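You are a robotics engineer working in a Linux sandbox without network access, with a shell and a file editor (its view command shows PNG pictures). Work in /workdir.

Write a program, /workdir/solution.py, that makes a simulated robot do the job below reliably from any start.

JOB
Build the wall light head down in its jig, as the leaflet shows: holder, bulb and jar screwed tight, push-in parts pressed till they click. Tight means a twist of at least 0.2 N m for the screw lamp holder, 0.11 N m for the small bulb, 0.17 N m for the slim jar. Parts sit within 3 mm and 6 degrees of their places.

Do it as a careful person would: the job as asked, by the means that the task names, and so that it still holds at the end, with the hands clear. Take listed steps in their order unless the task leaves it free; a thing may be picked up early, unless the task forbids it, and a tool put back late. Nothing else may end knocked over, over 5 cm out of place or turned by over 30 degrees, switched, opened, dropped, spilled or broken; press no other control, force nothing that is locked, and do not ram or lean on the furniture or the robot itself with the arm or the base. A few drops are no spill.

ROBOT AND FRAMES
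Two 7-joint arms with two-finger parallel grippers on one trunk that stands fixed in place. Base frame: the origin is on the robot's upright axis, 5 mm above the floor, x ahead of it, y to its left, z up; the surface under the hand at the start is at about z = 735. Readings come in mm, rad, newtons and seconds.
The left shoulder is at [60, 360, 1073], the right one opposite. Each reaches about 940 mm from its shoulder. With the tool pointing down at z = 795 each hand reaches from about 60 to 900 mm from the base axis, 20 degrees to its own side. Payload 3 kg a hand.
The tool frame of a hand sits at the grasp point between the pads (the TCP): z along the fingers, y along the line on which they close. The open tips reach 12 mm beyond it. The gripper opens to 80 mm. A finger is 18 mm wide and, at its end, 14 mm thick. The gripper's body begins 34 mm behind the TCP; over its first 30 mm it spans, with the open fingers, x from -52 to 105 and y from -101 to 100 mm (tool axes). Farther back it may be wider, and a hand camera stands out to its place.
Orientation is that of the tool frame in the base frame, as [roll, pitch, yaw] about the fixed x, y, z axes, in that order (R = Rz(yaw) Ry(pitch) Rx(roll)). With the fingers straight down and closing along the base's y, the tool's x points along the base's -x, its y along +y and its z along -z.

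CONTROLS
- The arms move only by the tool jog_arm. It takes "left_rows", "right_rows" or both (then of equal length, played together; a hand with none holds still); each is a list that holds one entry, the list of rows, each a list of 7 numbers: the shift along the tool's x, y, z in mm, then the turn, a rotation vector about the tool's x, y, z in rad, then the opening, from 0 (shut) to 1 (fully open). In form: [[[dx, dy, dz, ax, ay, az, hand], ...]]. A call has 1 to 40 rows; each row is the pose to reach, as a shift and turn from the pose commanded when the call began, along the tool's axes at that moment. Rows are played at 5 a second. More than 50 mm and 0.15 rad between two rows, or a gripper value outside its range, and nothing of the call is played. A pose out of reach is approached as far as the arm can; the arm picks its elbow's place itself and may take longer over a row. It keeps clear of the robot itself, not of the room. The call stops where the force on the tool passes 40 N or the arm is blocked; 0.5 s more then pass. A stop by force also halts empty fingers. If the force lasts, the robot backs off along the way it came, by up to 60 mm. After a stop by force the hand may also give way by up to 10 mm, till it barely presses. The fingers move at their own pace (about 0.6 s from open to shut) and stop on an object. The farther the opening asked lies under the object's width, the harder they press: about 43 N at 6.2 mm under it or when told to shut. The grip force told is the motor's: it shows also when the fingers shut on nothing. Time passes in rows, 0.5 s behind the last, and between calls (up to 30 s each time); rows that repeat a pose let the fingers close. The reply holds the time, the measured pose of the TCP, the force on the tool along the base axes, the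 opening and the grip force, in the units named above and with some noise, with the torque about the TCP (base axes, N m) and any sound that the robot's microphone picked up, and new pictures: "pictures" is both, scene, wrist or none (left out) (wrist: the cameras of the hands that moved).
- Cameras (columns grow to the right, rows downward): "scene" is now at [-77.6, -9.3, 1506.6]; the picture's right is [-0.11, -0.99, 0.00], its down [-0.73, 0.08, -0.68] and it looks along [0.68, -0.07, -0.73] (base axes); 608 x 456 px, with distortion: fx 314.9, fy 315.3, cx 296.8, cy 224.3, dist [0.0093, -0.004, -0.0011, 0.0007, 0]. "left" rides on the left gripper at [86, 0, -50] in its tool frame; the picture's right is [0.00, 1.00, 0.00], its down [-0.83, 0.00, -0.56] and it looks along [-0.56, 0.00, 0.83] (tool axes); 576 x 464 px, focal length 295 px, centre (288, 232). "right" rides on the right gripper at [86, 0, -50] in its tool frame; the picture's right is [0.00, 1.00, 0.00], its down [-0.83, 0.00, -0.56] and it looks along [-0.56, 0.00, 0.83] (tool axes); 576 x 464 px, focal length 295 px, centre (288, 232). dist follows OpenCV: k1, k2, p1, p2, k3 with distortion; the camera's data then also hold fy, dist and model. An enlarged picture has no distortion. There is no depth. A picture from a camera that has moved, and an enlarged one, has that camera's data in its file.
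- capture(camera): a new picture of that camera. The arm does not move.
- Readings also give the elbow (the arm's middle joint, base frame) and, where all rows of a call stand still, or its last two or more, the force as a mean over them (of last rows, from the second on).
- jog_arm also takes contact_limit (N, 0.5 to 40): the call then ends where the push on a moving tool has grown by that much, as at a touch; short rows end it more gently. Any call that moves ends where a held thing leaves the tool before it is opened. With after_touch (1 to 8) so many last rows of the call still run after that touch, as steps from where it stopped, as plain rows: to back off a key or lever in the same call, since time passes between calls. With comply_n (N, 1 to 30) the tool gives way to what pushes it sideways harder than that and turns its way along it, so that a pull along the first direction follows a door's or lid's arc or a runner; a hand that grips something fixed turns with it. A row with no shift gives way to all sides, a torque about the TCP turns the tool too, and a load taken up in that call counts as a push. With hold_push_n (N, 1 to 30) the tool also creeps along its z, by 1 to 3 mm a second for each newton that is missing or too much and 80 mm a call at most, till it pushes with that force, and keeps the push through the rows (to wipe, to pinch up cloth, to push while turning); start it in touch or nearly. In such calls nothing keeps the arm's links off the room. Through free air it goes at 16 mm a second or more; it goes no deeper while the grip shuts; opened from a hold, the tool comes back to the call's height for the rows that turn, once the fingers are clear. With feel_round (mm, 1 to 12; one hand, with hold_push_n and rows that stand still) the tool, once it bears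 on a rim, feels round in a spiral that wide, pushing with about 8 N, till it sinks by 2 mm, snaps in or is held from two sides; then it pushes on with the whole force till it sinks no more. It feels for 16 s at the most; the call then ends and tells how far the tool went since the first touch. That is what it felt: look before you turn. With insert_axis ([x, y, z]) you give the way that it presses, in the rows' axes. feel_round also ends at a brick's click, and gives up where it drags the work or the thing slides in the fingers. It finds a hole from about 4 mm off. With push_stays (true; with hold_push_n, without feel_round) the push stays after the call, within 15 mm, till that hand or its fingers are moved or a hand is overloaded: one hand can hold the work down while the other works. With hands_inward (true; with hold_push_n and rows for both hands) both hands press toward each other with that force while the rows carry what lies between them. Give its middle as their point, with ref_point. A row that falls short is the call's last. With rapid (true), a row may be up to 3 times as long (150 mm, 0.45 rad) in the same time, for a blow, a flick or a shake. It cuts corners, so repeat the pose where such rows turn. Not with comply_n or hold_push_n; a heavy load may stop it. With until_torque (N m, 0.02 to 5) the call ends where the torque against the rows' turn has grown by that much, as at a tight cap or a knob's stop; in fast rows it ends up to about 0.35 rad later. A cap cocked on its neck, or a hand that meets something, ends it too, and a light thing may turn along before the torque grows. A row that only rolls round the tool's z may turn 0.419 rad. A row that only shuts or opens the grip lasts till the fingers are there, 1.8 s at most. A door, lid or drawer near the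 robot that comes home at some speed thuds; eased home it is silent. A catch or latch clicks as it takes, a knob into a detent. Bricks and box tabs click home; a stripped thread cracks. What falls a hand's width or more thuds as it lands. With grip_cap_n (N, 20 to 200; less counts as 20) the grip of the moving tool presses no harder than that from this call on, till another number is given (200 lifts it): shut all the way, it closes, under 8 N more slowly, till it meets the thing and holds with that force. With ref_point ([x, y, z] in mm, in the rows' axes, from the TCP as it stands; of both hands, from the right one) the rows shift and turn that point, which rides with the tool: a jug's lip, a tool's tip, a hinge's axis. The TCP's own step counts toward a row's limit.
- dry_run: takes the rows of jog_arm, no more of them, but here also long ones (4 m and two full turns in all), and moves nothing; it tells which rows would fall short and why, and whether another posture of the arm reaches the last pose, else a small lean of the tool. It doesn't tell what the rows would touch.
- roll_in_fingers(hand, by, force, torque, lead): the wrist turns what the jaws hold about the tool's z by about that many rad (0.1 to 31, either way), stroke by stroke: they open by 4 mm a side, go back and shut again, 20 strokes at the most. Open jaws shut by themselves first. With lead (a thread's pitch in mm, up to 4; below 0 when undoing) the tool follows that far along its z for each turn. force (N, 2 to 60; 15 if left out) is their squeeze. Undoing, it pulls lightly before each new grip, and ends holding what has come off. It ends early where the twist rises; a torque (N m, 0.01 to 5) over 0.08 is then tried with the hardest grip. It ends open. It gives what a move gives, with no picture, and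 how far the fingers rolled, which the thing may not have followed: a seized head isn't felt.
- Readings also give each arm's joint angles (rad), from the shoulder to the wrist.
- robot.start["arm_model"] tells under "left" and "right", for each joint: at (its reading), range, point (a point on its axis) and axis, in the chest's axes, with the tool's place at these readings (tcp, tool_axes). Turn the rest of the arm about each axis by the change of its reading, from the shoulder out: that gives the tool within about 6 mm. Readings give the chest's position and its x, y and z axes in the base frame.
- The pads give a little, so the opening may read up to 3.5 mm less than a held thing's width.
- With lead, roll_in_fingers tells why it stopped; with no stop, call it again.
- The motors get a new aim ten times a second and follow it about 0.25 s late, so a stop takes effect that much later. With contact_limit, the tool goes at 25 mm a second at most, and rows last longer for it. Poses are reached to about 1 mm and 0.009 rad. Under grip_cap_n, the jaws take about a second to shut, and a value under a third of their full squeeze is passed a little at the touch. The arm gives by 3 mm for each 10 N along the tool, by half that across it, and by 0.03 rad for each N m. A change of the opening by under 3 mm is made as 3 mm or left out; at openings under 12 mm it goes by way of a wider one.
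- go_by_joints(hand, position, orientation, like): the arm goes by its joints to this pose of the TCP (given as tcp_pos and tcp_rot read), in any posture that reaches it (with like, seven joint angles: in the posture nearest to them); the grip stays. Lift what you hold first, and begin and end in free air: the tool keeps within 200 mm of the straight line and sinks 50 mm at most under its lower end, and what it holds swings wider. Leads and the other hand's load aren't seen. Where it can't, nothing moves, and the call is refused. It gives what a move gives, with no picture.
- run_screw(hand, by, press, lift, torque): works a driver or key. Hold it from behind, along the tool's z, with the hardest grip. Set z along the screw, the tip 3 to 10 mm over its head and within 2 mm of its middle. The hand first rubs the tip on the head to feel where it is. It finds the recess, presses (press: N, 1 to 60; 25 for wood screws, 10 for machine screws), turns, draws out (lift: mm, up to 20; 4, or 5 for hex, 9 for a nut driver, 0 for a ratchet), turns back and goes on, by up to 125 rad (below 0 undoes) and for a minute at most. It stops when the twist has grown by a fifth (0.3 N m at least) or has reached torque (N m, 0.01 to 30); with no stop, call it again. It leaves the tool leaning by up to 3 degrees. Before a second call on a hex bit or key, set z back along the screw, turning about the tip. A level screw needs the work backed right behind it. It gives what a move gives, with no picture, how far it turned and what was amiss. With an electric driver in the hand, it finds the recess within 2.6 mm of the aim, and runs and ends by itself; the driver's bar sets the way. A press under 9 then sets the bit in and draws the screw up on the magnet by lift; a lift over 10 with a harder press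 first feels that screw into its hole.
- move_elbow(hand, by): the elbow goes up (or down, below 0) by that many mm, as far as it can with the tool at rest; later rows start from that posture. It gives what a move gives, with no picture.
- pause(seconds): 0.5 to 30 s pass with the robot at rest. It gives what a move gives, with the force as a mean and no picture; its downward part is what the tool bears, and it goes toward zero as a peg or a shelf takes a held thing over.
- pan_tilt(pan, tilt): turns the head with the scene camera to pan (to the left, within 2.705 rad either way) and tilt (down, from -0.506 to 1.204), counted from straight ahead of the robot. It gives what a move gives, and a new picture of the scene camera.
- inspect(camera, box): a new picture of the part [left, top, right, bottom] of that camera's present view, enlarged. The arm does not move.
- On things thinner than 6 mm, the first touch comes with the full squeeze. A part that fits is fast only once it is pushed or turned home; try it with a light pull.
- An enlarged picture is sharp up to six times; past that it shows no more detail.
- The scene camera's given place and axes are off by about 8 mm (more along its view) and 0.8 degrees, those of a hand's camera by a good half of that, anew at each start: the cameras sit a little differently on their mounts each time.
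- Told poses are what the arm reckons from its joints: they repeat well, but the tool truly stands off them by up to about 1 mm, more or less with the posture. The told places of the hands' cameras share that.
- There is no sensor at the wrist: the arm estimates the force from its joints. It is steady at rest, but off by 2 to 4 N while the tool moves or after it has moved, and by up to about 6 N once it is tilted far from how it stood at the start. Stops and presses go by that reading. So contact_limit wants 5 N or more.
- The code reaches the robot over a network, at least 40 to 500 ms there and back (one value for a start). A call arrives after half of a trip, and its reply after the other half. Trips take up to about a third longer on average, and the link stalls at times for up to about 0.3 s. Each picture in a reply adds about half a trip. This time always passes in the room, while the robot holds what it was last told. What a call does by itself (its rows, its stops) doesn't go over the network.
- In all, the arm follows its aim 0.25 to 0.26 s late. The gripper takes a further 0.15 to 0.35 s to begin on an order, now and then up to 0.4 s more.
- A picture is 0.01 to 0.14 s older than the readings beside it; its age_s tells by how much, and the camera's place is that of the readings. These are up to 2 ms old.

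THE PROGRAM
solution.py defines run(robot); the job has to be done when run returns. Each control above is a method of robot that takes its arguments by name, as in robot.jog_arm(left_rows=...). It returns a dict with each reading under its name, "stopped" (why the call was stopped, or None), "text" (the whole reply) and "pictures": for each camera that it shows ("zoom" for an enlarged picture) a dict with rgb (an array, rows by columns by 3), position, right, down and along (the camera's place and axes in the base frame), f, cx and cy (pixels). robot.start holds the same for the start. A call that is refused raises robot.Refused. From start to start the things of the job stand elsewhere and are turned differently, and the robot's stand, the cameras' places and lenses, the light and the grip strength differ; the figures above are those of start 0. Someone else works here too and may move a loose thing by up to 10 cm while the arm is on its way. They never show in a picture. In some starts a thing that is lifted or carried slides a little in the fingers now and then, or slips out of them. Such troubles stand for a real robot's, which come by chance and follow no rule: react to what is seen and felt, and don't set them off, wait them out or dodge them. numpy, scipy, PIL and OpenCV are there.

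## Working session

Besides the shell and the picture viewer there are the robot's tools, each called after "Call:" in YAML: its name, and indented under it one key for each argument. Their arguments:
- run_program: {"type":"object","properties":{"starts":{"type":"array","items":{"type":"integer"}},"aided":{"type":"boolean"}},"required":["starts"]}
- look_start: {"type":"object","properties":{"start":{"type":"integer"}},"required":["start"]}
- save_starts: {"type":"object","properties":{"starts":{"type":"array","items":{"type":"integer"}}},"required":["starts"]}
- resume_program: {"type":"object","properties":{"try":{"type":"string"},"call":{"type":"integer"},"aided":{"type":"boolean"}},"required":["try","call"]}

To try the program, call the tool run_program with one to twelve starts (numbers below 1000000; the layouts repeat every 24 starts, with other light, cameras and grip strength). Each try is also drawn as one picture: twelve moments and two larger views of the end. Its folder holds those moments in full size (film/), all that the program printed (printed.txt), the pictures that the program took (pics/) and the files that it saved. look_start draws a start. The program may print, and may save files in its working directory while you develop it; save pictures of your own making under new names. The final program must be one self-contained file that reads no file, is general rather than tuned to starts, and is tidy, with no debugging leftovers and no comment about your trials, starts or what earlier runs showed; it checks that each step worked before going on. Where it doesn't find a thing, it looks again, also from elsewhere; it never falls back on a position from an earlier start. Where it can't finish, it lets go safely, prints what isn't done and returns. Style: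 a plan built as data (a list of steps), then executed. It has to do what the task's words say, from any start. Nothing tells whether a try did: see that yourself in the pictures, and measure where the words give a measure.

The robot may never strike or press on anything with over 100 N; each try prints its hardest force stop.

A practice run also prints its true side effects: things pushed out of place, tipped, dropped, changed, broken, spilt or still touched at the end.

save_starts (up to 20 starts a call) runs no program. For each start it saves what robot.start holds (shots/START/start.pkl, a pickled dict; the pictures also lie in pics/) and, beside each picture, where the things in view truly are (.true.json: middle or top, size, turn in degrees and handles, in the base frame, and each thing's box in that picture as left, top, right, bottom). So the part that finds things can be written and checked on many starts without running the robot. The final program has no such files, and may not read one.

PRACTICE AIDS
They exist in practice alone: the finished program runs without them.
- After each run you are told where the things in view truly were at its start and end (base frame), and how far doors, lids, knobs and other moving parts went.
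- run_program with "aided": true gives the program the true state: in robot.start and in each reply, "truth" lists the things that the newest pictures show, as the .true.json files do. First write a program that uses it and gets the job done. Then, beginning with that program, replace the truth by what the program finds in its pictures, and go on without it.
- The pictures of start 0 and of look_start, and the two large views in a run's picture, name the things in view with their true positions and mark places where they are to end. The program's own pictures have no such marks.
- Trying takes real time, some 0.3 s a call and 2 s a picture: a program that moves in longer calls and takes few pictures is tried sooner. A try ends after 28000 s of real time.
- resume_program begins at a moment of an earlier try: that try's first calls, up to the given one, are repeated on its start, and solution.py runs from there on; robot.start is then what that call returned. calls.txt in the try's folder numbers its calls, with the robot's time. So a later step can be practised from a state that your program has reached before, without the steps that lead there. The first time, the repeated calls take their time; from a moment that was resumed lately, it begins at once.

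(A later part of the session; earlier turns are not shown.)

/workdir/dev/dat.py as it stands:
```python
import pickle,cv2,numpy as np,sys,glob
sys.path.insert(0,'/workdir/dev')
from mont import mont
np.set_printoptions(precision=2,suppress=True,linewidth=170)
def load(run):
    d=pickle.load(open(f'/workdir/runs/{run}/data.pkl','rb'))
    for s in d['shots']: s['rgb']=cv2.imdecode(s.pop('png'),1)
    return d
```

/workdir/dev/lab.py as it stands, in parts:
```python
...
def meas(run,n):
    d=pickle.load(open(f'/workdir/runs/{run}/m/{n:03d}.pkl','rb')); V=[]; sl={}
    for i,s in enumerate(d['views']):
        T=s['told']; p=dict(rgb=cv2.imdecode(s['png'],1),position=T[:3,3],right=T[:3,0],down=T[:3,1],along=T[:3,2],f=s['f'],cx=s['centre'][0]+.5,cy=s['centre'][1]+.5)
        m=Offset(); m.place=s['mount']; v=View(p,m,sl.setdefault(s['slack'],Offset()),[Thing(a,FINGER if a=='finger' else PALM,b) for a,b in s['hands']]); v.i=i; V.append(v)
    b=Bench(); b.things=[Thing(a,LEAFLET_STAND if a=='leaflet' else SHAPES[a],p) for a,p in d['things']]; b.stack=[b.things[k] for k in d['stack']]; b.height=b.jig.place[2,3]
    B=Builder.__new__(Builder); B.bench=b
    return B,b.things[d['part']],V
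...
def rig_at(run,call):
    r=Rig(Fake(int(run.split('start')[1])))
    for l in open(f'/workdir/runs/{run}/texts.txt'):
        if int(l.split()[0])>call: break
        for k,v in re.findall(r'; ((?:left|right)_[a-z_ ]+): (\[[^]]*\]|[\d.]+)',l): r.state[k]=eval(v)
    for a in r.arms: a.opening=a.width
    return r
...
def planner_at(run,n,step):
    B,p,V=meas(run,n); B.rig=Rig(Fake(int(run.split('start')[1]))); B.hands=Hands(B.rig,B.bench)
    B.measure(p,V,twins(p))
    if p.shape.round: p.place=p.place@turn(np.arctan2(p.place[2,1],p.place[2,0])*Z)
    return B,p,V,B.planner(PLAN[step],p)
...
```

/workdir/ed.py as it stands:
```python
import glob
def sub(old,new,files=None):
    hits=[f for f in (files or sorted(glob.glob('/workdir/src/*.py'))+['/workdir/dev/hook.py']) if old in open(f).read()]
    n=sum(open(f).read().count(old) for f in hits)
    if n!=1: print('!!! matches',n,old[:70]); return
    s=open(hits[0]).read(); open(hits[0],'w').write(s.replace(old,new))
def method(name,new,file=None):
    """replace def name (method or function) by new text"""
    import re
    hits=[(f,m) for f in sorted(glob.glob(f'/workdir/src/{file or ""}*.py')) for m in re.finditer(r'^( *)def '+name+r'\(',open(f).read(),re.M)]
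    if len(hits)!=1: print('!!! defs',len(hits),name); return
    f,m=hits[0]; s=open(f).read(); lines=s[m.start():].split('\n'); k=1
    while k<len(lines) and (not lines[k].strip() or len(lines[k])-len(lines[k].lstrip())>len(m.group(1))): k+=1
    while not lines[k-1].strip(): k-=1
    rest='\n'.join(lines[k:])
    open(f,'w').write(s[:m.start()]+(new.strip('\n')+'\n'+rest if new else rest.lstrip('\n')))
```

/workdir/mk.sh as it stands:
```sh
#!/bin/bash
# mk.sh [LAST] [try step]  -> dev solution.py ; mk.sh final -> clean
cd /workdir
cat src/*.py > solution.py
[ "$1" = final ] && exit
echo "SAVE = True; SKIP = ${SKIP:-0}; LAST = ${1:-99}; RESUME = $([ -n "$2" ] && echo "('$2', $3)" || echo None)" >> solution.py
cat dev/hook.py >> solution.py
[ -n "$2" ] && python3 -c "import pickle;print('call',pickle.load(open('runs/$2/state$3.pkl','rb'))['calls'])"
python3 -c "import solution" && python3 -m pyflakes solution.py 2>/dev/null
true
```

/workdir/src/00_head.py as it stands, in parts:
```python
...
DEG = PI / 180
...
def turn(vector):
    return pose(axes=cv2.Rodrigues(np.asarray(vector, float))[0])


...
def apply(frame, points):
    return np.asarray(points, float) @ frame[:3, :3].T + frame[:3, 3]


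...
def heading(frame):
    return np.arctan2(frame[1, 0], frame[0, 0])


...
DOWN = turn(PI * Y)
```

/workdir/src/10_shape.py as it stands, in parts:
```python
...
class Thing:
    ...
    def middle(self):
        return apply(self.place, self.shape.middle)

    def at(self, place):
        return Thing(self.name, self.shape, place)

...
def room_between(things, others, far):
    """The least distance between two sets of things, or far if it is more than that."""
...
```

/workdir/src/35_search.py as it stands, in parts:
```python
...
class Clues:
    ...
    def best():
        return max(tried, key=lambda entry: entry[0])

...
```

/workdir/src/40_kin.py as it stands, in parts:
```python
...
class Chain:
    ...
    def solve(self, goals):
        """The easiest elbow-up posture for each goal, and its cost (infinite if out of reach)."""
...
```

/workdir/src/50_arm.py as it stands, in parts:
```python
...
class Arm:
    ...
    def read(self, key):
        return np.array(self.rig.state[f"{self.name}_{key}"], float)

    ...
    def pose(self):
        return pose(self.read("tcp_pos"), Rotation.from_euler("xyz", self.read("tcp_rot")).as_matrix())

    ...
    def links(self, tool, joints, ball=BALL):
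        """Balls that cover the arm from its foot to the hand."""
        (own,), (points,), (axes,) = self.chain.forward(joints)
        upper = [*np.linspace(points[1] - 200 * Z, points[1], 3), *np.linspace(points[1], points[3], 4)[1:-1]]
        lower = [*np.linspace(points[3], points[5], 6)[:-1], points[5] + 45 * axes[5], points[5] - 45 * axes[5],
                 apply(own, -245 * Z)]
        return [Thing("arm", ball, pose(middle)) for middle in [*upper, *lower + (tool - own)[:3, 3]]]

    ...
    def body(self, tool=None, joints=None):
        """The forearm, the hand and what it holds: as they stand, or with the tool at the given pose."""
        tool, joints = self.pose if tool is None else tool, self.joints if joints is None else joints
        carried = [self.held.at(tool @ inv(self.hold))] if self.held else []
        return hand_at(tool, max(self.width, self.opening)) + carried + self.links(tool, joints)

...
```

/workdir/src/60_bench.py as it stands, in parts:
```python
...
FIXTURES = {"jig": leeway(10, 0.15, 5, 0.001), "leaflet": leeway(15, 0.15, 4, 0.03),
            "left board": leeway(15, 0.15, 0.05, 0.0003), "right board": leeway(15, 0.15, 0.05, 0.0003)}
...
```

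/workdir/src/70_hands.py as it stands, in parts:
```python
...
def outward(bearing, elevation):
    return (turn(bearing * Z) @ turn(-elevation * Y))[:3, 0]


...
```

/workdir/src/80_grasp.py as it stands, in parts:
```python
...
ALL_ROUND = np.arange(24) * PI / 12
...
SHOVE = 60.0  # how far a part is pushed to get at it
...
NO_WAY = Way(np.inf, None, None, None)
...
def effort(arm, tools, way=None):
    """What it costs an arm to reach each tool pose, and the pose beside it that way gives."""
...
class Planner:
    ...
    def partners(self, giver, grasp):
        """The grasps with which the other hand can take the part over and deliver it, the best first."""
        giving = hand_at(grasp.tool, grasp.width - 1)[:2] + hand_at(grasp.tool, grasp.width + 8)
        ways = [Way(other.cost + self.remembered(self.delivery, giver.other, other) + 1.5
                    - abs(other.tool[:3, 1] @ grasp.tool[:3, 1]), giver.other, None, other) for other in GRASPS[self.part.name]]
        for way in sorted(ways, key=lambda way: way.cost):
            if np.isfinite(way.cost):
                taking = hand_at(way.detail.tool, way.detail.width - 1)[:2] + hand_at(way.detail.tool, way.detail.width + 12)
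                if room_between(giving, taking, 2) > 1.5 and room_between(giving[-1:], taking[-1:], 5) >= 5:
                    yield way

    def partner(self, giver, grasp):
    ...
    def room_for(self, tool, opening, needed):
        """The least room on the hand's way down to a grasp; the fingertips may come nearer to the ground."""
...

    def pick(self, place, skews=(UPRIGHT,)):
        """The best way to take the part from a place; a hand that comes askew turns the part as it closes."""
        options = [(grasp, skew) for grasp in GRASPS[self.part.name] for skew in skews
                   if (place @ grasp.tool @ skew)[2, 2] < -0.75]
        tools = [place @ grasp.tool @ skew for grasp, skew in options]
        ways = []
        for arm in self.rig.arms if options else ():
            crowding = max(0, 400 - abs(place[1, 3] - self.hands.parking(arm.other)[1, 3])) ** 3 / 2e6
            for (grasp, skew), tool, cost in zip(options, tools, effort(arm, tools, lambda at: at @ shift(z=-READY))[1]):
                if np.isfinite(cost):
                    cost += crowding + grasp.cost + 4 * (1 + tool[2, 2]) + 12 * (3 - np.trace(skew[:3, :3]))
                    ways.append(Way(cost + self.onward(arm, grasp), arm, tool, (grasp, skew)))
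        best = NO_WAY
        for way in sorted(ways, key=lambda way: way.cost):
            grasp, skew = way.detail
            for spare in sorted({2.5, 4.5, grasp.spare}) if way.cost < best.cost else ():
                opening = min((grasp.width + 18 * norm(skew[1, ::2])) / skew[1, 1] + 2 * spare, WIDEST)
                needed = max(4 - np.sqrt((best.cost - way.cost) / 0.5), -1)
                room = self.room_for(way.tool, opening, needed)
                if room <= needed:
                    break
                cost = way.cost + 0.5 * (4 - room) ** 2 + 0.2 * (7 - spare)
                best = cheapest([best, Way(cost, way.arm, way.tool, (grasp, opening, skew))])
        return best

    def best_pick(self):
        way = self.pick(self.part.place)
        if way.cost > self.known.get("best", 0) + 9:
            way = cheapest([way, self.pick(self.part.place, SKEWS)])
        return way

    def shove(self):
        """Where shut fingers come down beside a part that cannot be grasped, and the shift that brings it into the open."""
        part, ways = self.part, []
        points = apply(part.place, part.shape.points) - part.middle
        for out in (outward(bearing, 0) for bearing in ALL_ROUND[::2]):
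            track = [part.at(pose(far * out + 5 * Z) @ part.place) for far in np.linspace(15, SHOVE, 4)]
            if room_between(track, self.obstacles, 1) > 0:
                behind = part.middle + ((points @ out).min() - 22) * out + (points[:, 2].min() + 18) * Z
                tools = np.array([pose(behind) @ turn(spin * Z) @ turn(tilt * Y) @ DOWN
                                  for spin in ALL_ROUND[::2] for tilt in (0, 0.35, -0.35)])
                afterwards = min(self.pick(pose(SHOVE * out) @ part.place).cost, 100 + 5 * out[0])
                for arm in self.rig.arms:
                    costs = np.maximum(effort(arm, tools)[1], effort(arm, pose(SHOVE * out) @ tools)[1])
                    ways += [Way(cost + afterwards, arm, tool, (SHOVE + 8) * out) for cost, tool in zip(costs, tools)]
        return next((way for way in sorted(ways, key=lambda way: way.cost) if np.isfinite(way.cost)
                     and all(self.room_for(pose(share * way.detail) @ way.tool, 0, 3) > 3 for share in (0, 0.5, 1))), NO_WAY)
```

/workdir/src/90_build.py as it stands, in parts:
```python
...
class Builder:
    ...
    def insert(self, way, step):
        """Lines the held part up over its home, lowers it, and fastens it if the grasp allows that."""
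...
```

```bash
cd /workdir && cat > /tmp/q.py <<'E'
exec(open('/workdir/dev/lab.py').read())
for a in (('021_start59',65,10),('020_start50',97,14)):
    B,part,V,P=planner_at(*a); points = apply(part.place, part.shape.points) - part.middle
    print([(t.name,t.place[:2,3].round(),round(heading(t.place)/DEG)) for t in B.bench.things if t.name in FIXTURES])
    for bearing in ALL_ROUND[::2]:
        out=outward(bearing,0); track = [part.at(pose(far * out + 5 * Z) @ part.place) for far in np.linspace(15, SHOVE, 4)]
        bl=[t.name for t in P.obstacles if room_between(track,[t],1)<=0]
        s=''
        if not bl:
            behind = part.middle + ((points @ out).min() - 22) * out + (points[:, 2].min() + 18) * Z
            tools = np.array([pose(behind) @ turn(spin * Z) @ turn(tilt * Y) @ DOWN for spin in ALL_ROUND[::2] for tilt in (0, 0.35, -0.35)])
            c=np.min([np.maximum(effort(arm, tools)[1], effort(arm, pose(SHOVE * out) @ tools)[1]) for arm in B.rig.arms],0)
            rm=np.array([min(P.room_for(pose(sh*68*out)@t,0,-50) for sh in (0,.5,1)) for t in tools])
            s=(np.isfinite(c).sum(),(rm>3).sum(),rm[np.isfinite(c)].max(initial=-99).round(1))
        print(round(bearing/DEG),bl,s)
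E
python3 /tmp/q.py; python3 -c "
import cv2,numpy as np
im=np.vstack([cv2.imread(f'runs/021_start59/m/065.jpg'),cv2.imread(f'runs/020_start50/m/097.jpg')]); cv2.imwrite('/tmp/v.png',cv2.resize(im,None,fx=0.6,fy=0.6,interpolation=cv2.INTER_AREA))"
```

```text
[('jig', array([ 709., -150.]), -47), ('leaflet', array([ 910., -278.]), 12), ('left board', array([755., 214.]), -95), ('right board', array([ 598., -527.]), -93)]
0 ['leaflet'] 
30 ['leaflet'] 
60 ['leaflet'] 
90 ['leaflet'] 
120 ['jig'] 
150 ['jig'] 
180 ['jig'] 
210 ['jig'] 
240 [] (np.int64(4), np.int64(0), np.float64(-16.7))
270 [] (np.int64(8), np.int64(0), np.float64(-17.1))
300 ['leaflet'] 
330 ['leaflet'] 
[('jig', array([554., -96.]), -70), ('leaflet', array([824., -53.]), 1), ('left board', array([670., 261.]), -89), ('right board', array([ 515., -486.]), -93)]
0 ['jig'] 
30 [] (np.int64(36), np.int64(0), np.float64(-3.0))
60 [] (np.int64(36), np.int64(0), np.float64(-5.7))
90 ['left board'] 
120 [] (np.int64(36), np.int64(0), np.float64(-6.5))
150 [] (np.int64(36), np.int64(0), np.float64(-6.1))
180 [] (np.int64(36), np.int64(0), np.float64(-4.0))
210 ['jig'] 
240 ['jig'] 
270 ['jig'] 
300 ['jig'] 
330 ['jig'] 
```

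View /tmp/v.png

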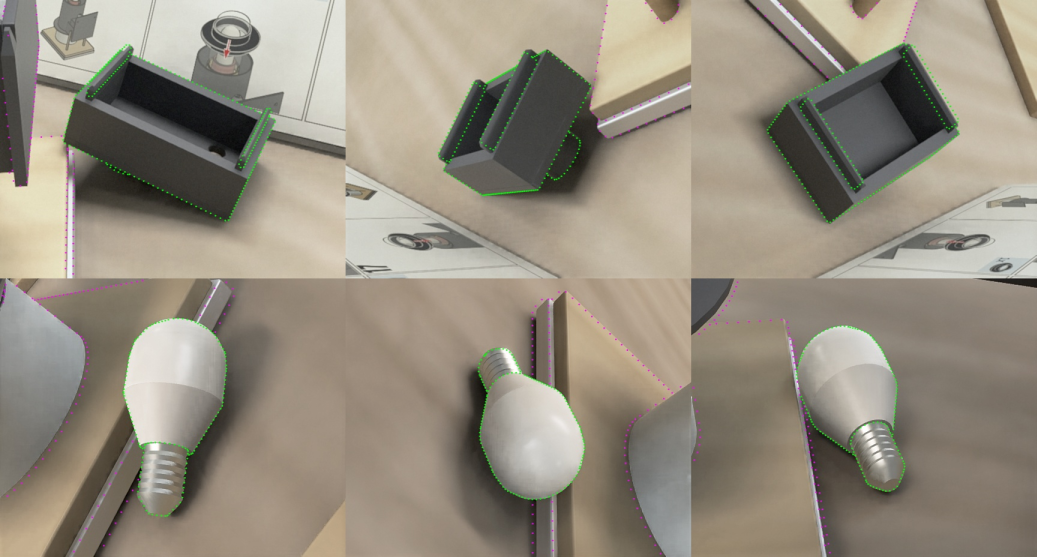

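```bash
cd /workdir && cat > /tmp/e.py <<'E'
import sys; sys.path.insert(0,'/workdir')
from ed import *
sub('''                behind = part.middle + ((points @ out).min() - 22) * out + (points[:, 2].min() + 18) * Z
                tools = np.array([pose(behind) @ turn(spin * Z) @ turn(tilt * Y) @ DOWN
                                  for spin in ALL_ROUND[::2] for tilt in (0, 0.35, -0.35)])
''','''                behind = part.middle + ((points @ out).min() - 22) * out
                tools = np.array([pose(behind + height * Z) @ turn(spin * Z) @ turn(tilt * Y) @ DOWN
                                  for height in (points[:, 2].min() + 18, max(points[:, 2].max() + 2, 18))
                                  for spin in ALL_ROUND[::2] for tilt in (0, 0.35, -0.35)])
''')
E
python3 /tmp/e.py;  SKIP=1 ./mk.sh 10; cat > /tmp/q.py <<'E'
exec(open('/workdir/dev/lab.py').read())
for a in (('021_start59',65,10),('020_start50',97,14),('021_start65',62,9)):
    B,p,V,P=planner_at(*a); t=time.time(); w=P.shove(); print(p.middle.round(),w.cost,w.arm and (w.arm.name,w.tool[:3,3].round(),w.tool[:3,2].round(1),w.detail.round()),time.time()-t)
E
python3 /tmp/q.py
```

```text
[ 851. -207.  749.] inf None 3.994290828704834
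[510.  -8. 760.] 4.995893200850132 ('left', array([464., -35., 782.]), array([-0. , -0.3, -0.9]), array([59., 34.,  0.])) 8.849935293197632
[659. 154. 853.] inf None 0.046607255935668945
```

```bash
cd /workdir && cat > dev/mkstate.py <<'E'
exec(open('/workdir/dev/lab.py').read())
r,m,step,call=sys.argv[1],*map(int,sys.argv[2:5]); B,p,V=meas(r,m); f=f'runs/{r}/state{step}.pkl'; d=pickle.load(open(f,'rb'))
d.update(calls=call,things=[(t.name,t.place) for t in B.bench.things],stack=[B.bench.things.index(t) for t in B.bench.stack],openings=[80,80]); pickle.dump(d,open(f,'wb'))
E
python3 dev/mkstate.py 020_start50 97 14 1184; grep -E "^895 " runs/021_start59/calls.txt; sed -i 's/if i < _D.get(.first., 0) or i > LAST: return/if i < _D.get("first", 0) or i > (LAST if LAST >= 0 else _D.get("first", 0)): return/' dev/hook.py; SKIP=1 ./mk.sh -1; grep -n "LAST" solution.py
```

```text
895 1431.8 s inspect
2144:SAVE = True; SKIP = 1; LAST = -1; RESUME = None
2250:    if i < _D.get("first", 0) or i > (LAST if LAST >= 0 else _D.get("first", 0)): return
```

Call:
resume_program:
  try: "021_start59"
  call: 895
  aided: true

```text
start 59: the program ran to its end; ended at 1675 s after 115 calls; force stops 0; side effects: none; picture: runs/022_start59/film.png
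truly, at the start (base frame, mm): lamp jig middle [717.0, -158.0, 779.0], turned -47.0 degrees; cone hood middle [756.0, 216.0, 814.0], turned -95.0 degrees; centring disc middle [752.0, 32.0, 749.0], turned 87.0 degrees; centring disc middle [624.0, 25.0, 749.0], turned -17.0 degrees; spacer tube middle [555.0, 219.0, 761.0], turned 62.0 degrees; drilled lid middle [631.0, 254.0, 747.0], turned -95.0 degrees; sealing sleeve middle [586.0, 139.0, 750.0], turned -105.0 degrees; bracket pipe middle [742.0, -379.0, 794.0], turned 17.0 degrees; wall plate middle [599.0, -525.0, 789.0], turned -93.0 degrees; screw lamp holder middle [552.0, 267.0, 753.0], turned -60.0 degrees; small bulb middle [513.0, 102.0, 755.0], turned -90.0 degrees; slim jar middle [712.0, -518.0, 765.0], turned 52.0 degrees; trim collar middle [603.0, -349.0, 752.0], turned -93.0 degrees; lever connector middle [445.0, -464.0, 740.0], turned 168.0 degrees; lever connector middle [502.0, -349.0, 756.0], turned 8.0 degrees; bracket cover middle [577.0, -462.0, 759.0], turned 103.0 degrees
truly, at the end (base frame, mm): lamp jig middle [717.0, -158.0, 779.0], turned -47.0 degrees; cone hood middle [710.0, -151.0, 823.0], turned -47.0 degrees; centring disc middle [711.0, -151.0, 874.0], turned 71.0 degrees; centring disc middle [711.0, -151.0, 810.0], turned -16.0 degrees; spacer tube middle [711.0, -151.0, 842.0], turned -80.0 degrees; drilled lid middle [711.0, -151.0, 892.0], turned -65.0 degrees; sealing sleeve middle [710.0, -151.0, 898.0], turned -31.0 degrees; bracket pipe middle [726.0, -168.0, 855.0], turned -47.0 degrees; wall plate middle [599.0, -525.0, 789.0], turned -93.0 degrees; screw lamp holder middle [710.0, -151.0, 906.0], turned 29.0 degrees; small bulb middle [519.0, 107.0,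 755.0], turned -27.0 degrees; slim jar middle [714.0, -516.0, 765.0], turned 54.0 degrees; trim collar middle [603.0, -349.0, 752.0], turned -93.0 degrees; lever connector middle [745.0, -211.0, 839.0], turned 133.0 degrees; bracket cover middle [852.0, -205.0, 748.0], turned 15.0 degrees; cable bush middle [483.0, -538.0, 748.0], turned -113.0 degrees
SKIPPED cover no hand can get at the cover
The wall light is built.
step 10 t 1675 cpu 55 MB 126
```

Call:
resume_program:
  try: "020_start50"
  call: 1184
  aided: true

```text
start 50: the program ran to its end; ended at 2364 s after 147 calls; force stops 0; side effects: none; picture: runs/023_start50/film.png
truly, at the start (base frame, mm): lamp jig middle [557.0, -106.0, 795.0], turned -70.0 degrees; cone hood middle [671.0, 263.0, 830.0], turned -89.0 degrees; centring disc middle [739.0, 95.0, 765.0], turned 52.0 degrees; centring disc middle [580.0, 116.0, 765.0], turned -89.0 degrees; spacer tube middle [556.0, 188.0, 777.0], turned 76.0 degrees; drilled lid middle [483.0, 293.0, 763.0], turned -119.0 degrees; sealing sleeve middle [488.0, 200.0, 766.0], turned -22.0 degrees; bracket pipe middle [663.0, -326.0, 810.0], turned -121.0 degrees; wall plate middle [516.0, -485.0, 805.0], turned -93.0 degrees; screw lamp holder middle [439.0, 129.0, 769.0], turned 26.0 degrees; small bulb middle [507.0, -3.0, 762.0], turned 111.0 degrees; slim jar middle [681.0, -482.0, 781.0], turned -63.0 degrees; trim collar middle [520.0, -309.0, 768.0], turned -93.0 degrees; lever connector middle [431.0, -494.0, 762.0], turned -7.0 degrees; lever connector middle [438.0, -424.0, 762.0], turned -24.0 degrees; bracket cover middle [530.0, -405.0, 775.0], turned 96.0 degrees
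truly, at the end (base frame, mm): lamp jig middle [557.0, -106.0, 795.0], turned -70.0 degrees; cone hood middle [554.0, -97.0, 839.0], turned -163.0 degrees; centring disc middle [554.0, -96.0, 890.0], turned 37.0 degrees; centring disc middle [554.0, -96.0, 826.0], turned -109.0 degrees; spacer tube middle [554.0, -96.0, 858.0], turned 59.0 degrees; drilled lid middle [554.0, -96.0, 908.0], turned -142.0 degrees; sealing sleeve middle [554.0, -96.0, 914.0], turned -10.0 degrees; bracket pipe middle [562.0, -118.0, 871.0], turned -70.0 degrees; wall plate middle [583.0, -175.0, 866.0], turned -70.0 degrees; screw lamp holder middle [554.0, -97.0, 922.0], turned 100.0 degrees; small bulb middle [554.0, -97.0, 952.0], turned 61.0 degrees; slim jar middle [687.0, -489.0, 782.0], turned -50.0 degrees; trim collar middle [520.0, -309.0, 768.0], turned -93.0 degrees; bracket cover middle [578.0, -161.0, 870.0], turned -70.0 degrees; cable bush middle [564.0, -166.0, 894.0], turned -85.0 degrees; lamp body board middle [541.0, -388.0, 761.0], turned -93.0 degrees
The wall light is built.
step 14 t 2363 cpu 39 MB 278
```

```bash
cd /workdir && X=" res |probe ->|ELBOW|move_elbow|watch -> True|locate|study|advance|carry_out"; ./lg 023_start50 14 "$X" 170 | grep -v "pick -> (inf" | head -30;  ./lg 022_start59 10 "$X" 170 | head -12
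```

```text
1184 ===== step 14 bulb t=0 cpu=2
1194 m001 bulb 3 share 0.85 moved [0.3 0.1 0.2] 0.2deg truth err [-0.4 -0.3 -0.2] tilt 75.5/76
1194 pick -> (4.77 left <582.3 35.3 761.6|-7.9 12.1 33.2> (G(w13.4 t-90 z7) 22.40 <0.0 0.0 0.0|0.0 0.0 0.0>))
1194 pick -> (25.71 left <532.3 38.9 767.0|-15.8 24.1 -146.8> (G(w31.2 t104 z41) 45.20 <0.0 0.0 0.0|0.0 0.0 0.0>))
1194 pick -> (13.36 right <475.5 35.9 761.6|-12.0 -8.2 36.9> (G(w13.4 t-76 z9) 18.40 <0.0 0.0 0.0|0.0 0.0 0.0>))
1194 pick -> (13.69 right <439.6 -13.3 767.5|-12.0 -8.2 -143.1> (G(w31.2 t76 z43) 40.20 <0.0 0.0 0.0|0.0 0.0 0.0>))
1194 shove -> (5.01 left <463.6 -34.8 781.6|-20.1 0.0 90.0> [58.9 34. 0. ])
1194 push_aside (5.01 left <463.6 -34.8 781.6|-20.1 0.0 90.0> [58.9 34. 0. ]) bulb
1195 grip left 0 -> 0.00 22.80
1217 m002 bulb 3 share 0.08 moved [0.4 1.3 0.9] 176.9deg truth err [18.7 -8.1 0.6] tilt 106.9/76
1217 look_round bulb bulb
1254 find bulb 0.69 <560.3 54.4 751.0|59.0 -45.5 -35.2>
1266 m003 bulb 3 share 0.82 moved [ 0.6 -0. 1. ] 1.2deg truth err [-0.1 0.1 0.2] tilt 75.5/76
1266 pick -> (11.60 left <558.2 48.0 762.1|9.0 11.4 49.3> (G(w13.4 t-76 z9) 18.40 <0.0 0.0 0.0|0.0 0.0 0.0>))
1266 pick -> (9.17 left <554.9 46.9 759.1|-0.1 0.1 78.8> (G(w13.4 t-76 z11) 28.58 <0.0 0.0 0.0|0.0 0.0 -25.8>))
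1266 pick_up (9.17 left <554.9 46.9 759.1|-0.1 0.1 78.8> (G(w13.4 t-76 z11) 28.58 <0.0 0.0 0.0|0.0 0.0 -25.8>)) bulb
1266 take left bulb G(w13.4 t-76 z11) 28.58 <0.0 0.0 0.0|0.0 0.0 -25.8>
1269 m004 bulb 1 share 0.84 moved [-0.1 0.5 -0.1] 0.3deg truth err [-0.2 0.6 0.1] tilt 75.3/76
1272 grip left 0 -> 12.60 29.60
1273 hand_over -> (1.16 left <523.6 240.0 855.6|-39.0 24.3 110.5> G(w31.2 t-0 z46))
1273 pass_on (1.16 left <523.6 240.0 855.6|-39.0 24.3 110.5> G(w31.2 t-0 z46))
1279 m005 bulb 2 share 0.65 moved [ 1.2 -4.1 2.1] 1.7deg truth err [-0.1 -0.5 -0.5] tilt 48.2/48
1279 hand_over -> (1.16 left <523.6 240.0 855.6|-39.5 24.2 109.6> G(w31.2 t-0 z46))
1279 pass_on (1.16 left <523.6 240.0 855.6|-39.5 24.2 109.6> G(w31.2 t-0 z46))
1285 m006 bulb 2 share 0.61 moved [-0.1 0.2 0. ] 0.1deg truth err [ 0.4 -0.1 -0. ] tilt 46.6/47
1285 take right bulb G(w31.2 t-0 z46) 43.20
1288 m007 bulb 3 share 0.73 moved [ 0.3 -0.4 0.2] 0.1deg truth err [ 0.7 -0.4 0.2] tilt 46.5/47
1291 grip right 0 -> 30.00 28.80
1291 let_go left 8 [22.6 37.1 41.4]
1292 grip left 21.40 -> 21.40 0.00
895 ===== step 10 cover t=0 cpu=1
904 m001 cover 3 share 0.70 moved [-0.4 0.2 1.3] 1.9deg truth err [-0.4 -0.3 0.6] tilt 163.3/163
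904 pick -> (inf None None None)
904 pick -> (26.87 right <849.8 -212.6 764.5|22.4 -18.2 -14.5> (G(w70 t-156 z3) 80.00 <0.0 0.0 0.0|0.0 0.0 25.8>))
904 pick_up (26.87 right <849.8 -212.6 764.5|22.4 -18.2 -14.5> (G(w70 t-156 z3) 80.00 <0.0 0.0 0.0|0.0 0.0 25.8>)) cover
904 take right cover G(w70 t-156 z3) 80.00 <0.0 0.0 0.0|0.0 0.0 25.8>
907 m002 cover 1 share 0.71 moved [ 1.2 -0.1 0.9] 0.7deg truth err [ 0.8 -0.4 1.5] tilt 163.6/163
909 # jog_arm right {'contact_limit': 7} {'the right forearm leant on something, up to 36 N': ''} F [ 0.3 -0.3 -0.6] w 79.60
910 # jog_arm right {} {'the right forearm leant on something, up to 35 N': ''} F [ 0.5 1. -1.2] w 79.60
910 TROUBLE take the fingers did not close on the cover as they should
919 m003 cover 3 share 0.55 moved [ 0.4 3. -2.1] 1.8deg truth err [ 0.2 0.6 -0.6] tilt 163.6/163
919 pick -> (inf None None None)
```

```bash
cd /workdir && grep -hoE "\{'[a-z][^}]*\} F" runs/02[01]*/log.txt runs/019*/log.txt | sed -E 's/[0-9.]+/N/g' | sort | uniq -c | sort -rn | head -30; cat tr; ./rd-j 022_start59 right 905-910
```

```text
    173 {'right hand out of reach, approached as far as the arm can': 'row N'} F
    126 {'fingers rolled': N, 'strokes': N} F
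    117 {'left hand out of reach, approached as far as the arm can': 'row N'} F
    114 {'heard': 'snap'} F
     21 {'left hand out of reach, approached as far as the arm can': 'row N (row N: the arm is stretched; short by N mm and N rad)'} F
     18 {'fingers rolled': -N, 'strokes': N} F
      4 {'right hand out of reach, approached as far as the arm can': 'row N (row N: the arm is stretched; short by N mm and N rad)'} F
      3 {'heard': 'thud'} F
      2 {'heard': 'thud, thud, thud'} F
      1 {'right hand out of reach, approached as far as the arm can': 'row N (row N: joint N, N at its end (N is at the shoulder); short by N mm and N rad)'} F
      1 {'right hand out of reach, approached as far as the arm can': 'row N (row N: joint N at its end (N is at the shoulder); short by N mm and N rad)'} F
      1 {'heard': 'thud, thud'} F
#!/usr/bin/env python3
# tr runprefix : per start, per step: troubles and sounds
import sys,re,glob,collections
for f in sorted(glob.glob(f'/workdir/runs/{sys.argv[1]}*/log.txt'),key=lambda f:int(f.split('start')[1].split('/')[0])):
    steps=collections.OrderedDict(); cur='look'
    for l in open(f):
        m=re.search(r'===== step (\d+) (\w+)',l)
        if m: cur=m[1]+m[2][:4]
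        ev=steps.setdefault(cur,[])
        m=re.search(r'TROUBLE (\w+) (.*)',l)
        if m and m[1]!='carry_out': ev.append(m[1]+':'+re.sub(r'the |stopped in row \d+ \(\w+ hand\): |; the commanded.*| \(the readings.*?\)|force on the tool passed its ','',m[2])[:70])
        m=re.search(r"'heard': '([^']*)",l)
        if m and (len(sys.argv)>2 or m[1]!='snap'): ev.append(m[1].upper())
        elif re.search(r"STOP.*passed its limit at (\d+)",l): ev.append('F'+re.search(r"limit at (\d+)",l)[1])
        for w in ('lay_down','WOULD MEET','press_home','screw_home','CRASH','nudge_aside','stand_up'):
            if re.search(r'^ *\d+ +'+w,l): ev.append(w)
        if ' probed ' in l: ev.append('probe')
    out=[]
    for k,ev in steps.items():
        c=collections.Counter(ev)
        if c['probe']<=1: del c['probe']
        if c: out.append(k+' '+', '.join(a+(f' x{n}' if n>1 else '') for a,n in c.items()))
    print(f.split('/')[-2][4:],' | '.join(out))
906 1453.0 [837.5 -227.1 799.3] [-2.686 -0.222 -0.251] F [0.8 -0.6 0.4] w 79.6 [-0.162 1.035 0.393 1.386 0.126 0.435 -3.056]
908 1454.5 [842.5 -222.7 788.0] [-2.686 -0.234 -0.26] F [-0.5 -0.5 -0.3] w 79.6 [-0.143 1.073 0.386 1.349 0.12 0.415 -3.049]
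909 1456.6 [853.3 -214.4 773.7] [-2.682 -0.251 -0.253] F [0.3 -0.3 -0.6] w 79.6 [-0.115 1.148 0.38 1.251 0.103 0.421 -3.049]
910 1458.0 [835.6 -225.5 791.6] [-2.69 -0.213 -0.255] F [0.5 1.0 -1.2] w 79.6 [-0.162 1.051 0.396 1.381 0.112 0.435 -3.042]
```

```bash
cd /workdir && cat > /tmp/e.py <<'E'
import sys; sys.path.insert(0,'/workdir')
from ed import *
sub('''    def pick(self, place''','''    def spares_forearm(self, way):
        (joints,), _ = way.arm.chain.solve(way.tool)
        return room_between(way.arm.links(way.tool, joints), self.obstacles, 5) > 0

    def pick(self, place''')
sub('''sorted({2.5, 4.5, grasp.spare}) if way.cost < best.cost else ():''','''sorted({2.5, 4.5, grasp.spare}) if way.cost < best.cost and self.spares_forearm(way) else ():''')
sub('''        return next((way for way in sorted(ways, key=lambda way: way.cost) if np.isfinite(way.cost)
                     and all(self.room_for(pose(share * way.detail) @ way.tool, 0, 3) > 3 for share in (0, 0.5, 1))), NO_WAY)
''','''        for way in sorted(ways, key=lambda way: way.cost):
            if (np.isfinite(way.cost) and self.spares_forearm(way)
                    and all(self.room_for(pose(share * way.detail) @ way.tool, 0, 3) > 3 for share in (0, 0.5, 1))):
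                return way
        return NO_WAY
''')
E
python3 /tmp/e.py; sed -i "s/'nudge_aside','stand_up'/'push_aside'/; s/        if ' probed ' in l/        if 'leant' in l: ev.append('LEANT')\n        if ' probed ' in l/" tr; SKIP=1 ./mk.sh; cat > /tmp/q.py <<'E'
exec(open('/workdir/dev/lab.py').read())
B,p,V,P=planner_at('021_start59',65,10); w=P.best_pick(); print(w.cost)
r=rig_at('022_start59',909); a=r.right
print([(k,t.name,round(room_between([b],[t],30))) for t in P.obstacles for k,b in enumerate(a.body()) if room_between([b],[t],30)<30])
E
python3 /tmp/q.py; (python3 dev/p1.py 8 11 17 4 > /tmp/a.txt 2>&1 &  python3 dev/p1.py 16 23 2 6 > /tmp/b.txt 2>&1; wait); cat /tmp/a.txt /tmp/b.txt
```

```text
inf
[(0, 'table', 8), (2, 'table', 26), (2, 'jig', 29), (1, 'leaflet', 29), (2, 'leaflet', 7), (13, 'hood', 25), (2, 'pipe', 3), (13, 'pipe', -12), (2, 'right board', 29), (13, 'disc', 19), (13, 'lid', 9), (13, 'sleeve', 8), (13, 'holder', 6), (2, 'connector', 23), (13, 'connector', 27), (2, 'connector', 20)]
== 8 [750. 104.] 110
pipe l w3 v20 c4 skew[0.2 0.  0. ] e3 | conn r w20 v19 c9 skew[-0.2  0.   0. ] H3 t-24 | conn r w20 v17 c12 skew[-0.2  0.   0. ] H5 t-16 e8 | cove l w18.8 v20 c6 skew[-0.2  0.   0. ] | pin r w6 v13 c9 skew[-0.2  0.   0. ] room2.0 sp7 H2 t0 e1 | 79 s
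== 11 [ 710. -150.] -47
conn r w34 v1 c14 PUT8 | grom r w18 v4 c12 PUT4 | 83 s
Traceback (most recent call last):
  File "/workdir/dev/p1.py", line 11, in <module>
    rig,b=world(r); print('==',r,b.jig.place[:2,3].round(),round(heading(b.jig.place)/DEG)); t0=time.time()
          ~~~~~^^^
  File "/workdir/dev/p1.py", line 6, in world
    b.things=[Thing(n,LEAFLET_STAND if n=='leaflet' else SHAPES[n],p) for n,p in pickle.load(open(glob.glob(f'runs/*_start{r}/found.pkl')[-1],'rb'))]
                                                                                                  ~~~~~~~~~~~~~~~~~~~~~~~~~~~~~~~~~~~~~~~^^^^
IndexError: list index out of range
== 16 [491. -91.] -126
conn r w20 v13 c9 skew[ 0.   0.  -0.2] H3 t24 | 83 s
Traceback (most recent call last):
  File "/workdir/dev/p1.py", line 11, in <module>
    rig,b=world(r); print('==',r,b.jig.place[:2,3].round(),round(heading(b.jig.place)/DEG)); t0=time.time()
          ~~~~~^^^
  File "/workdir/dev/p1.py", line 6, in world
    b.things=[Thing(n,LEAFLET_STAND if n=='leaflet' else SHAPES[n],p) for n,p in pickle.load(open(glob.glob(f'runs/*_start{r}/found.pkl')[-1],'rb'))]
                                                                                                  ~~~~~~~~~~~~~~~~~~~~~~~~~~~~~~~~~~~~~~~^^^^
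IndexError: list index out of range
```

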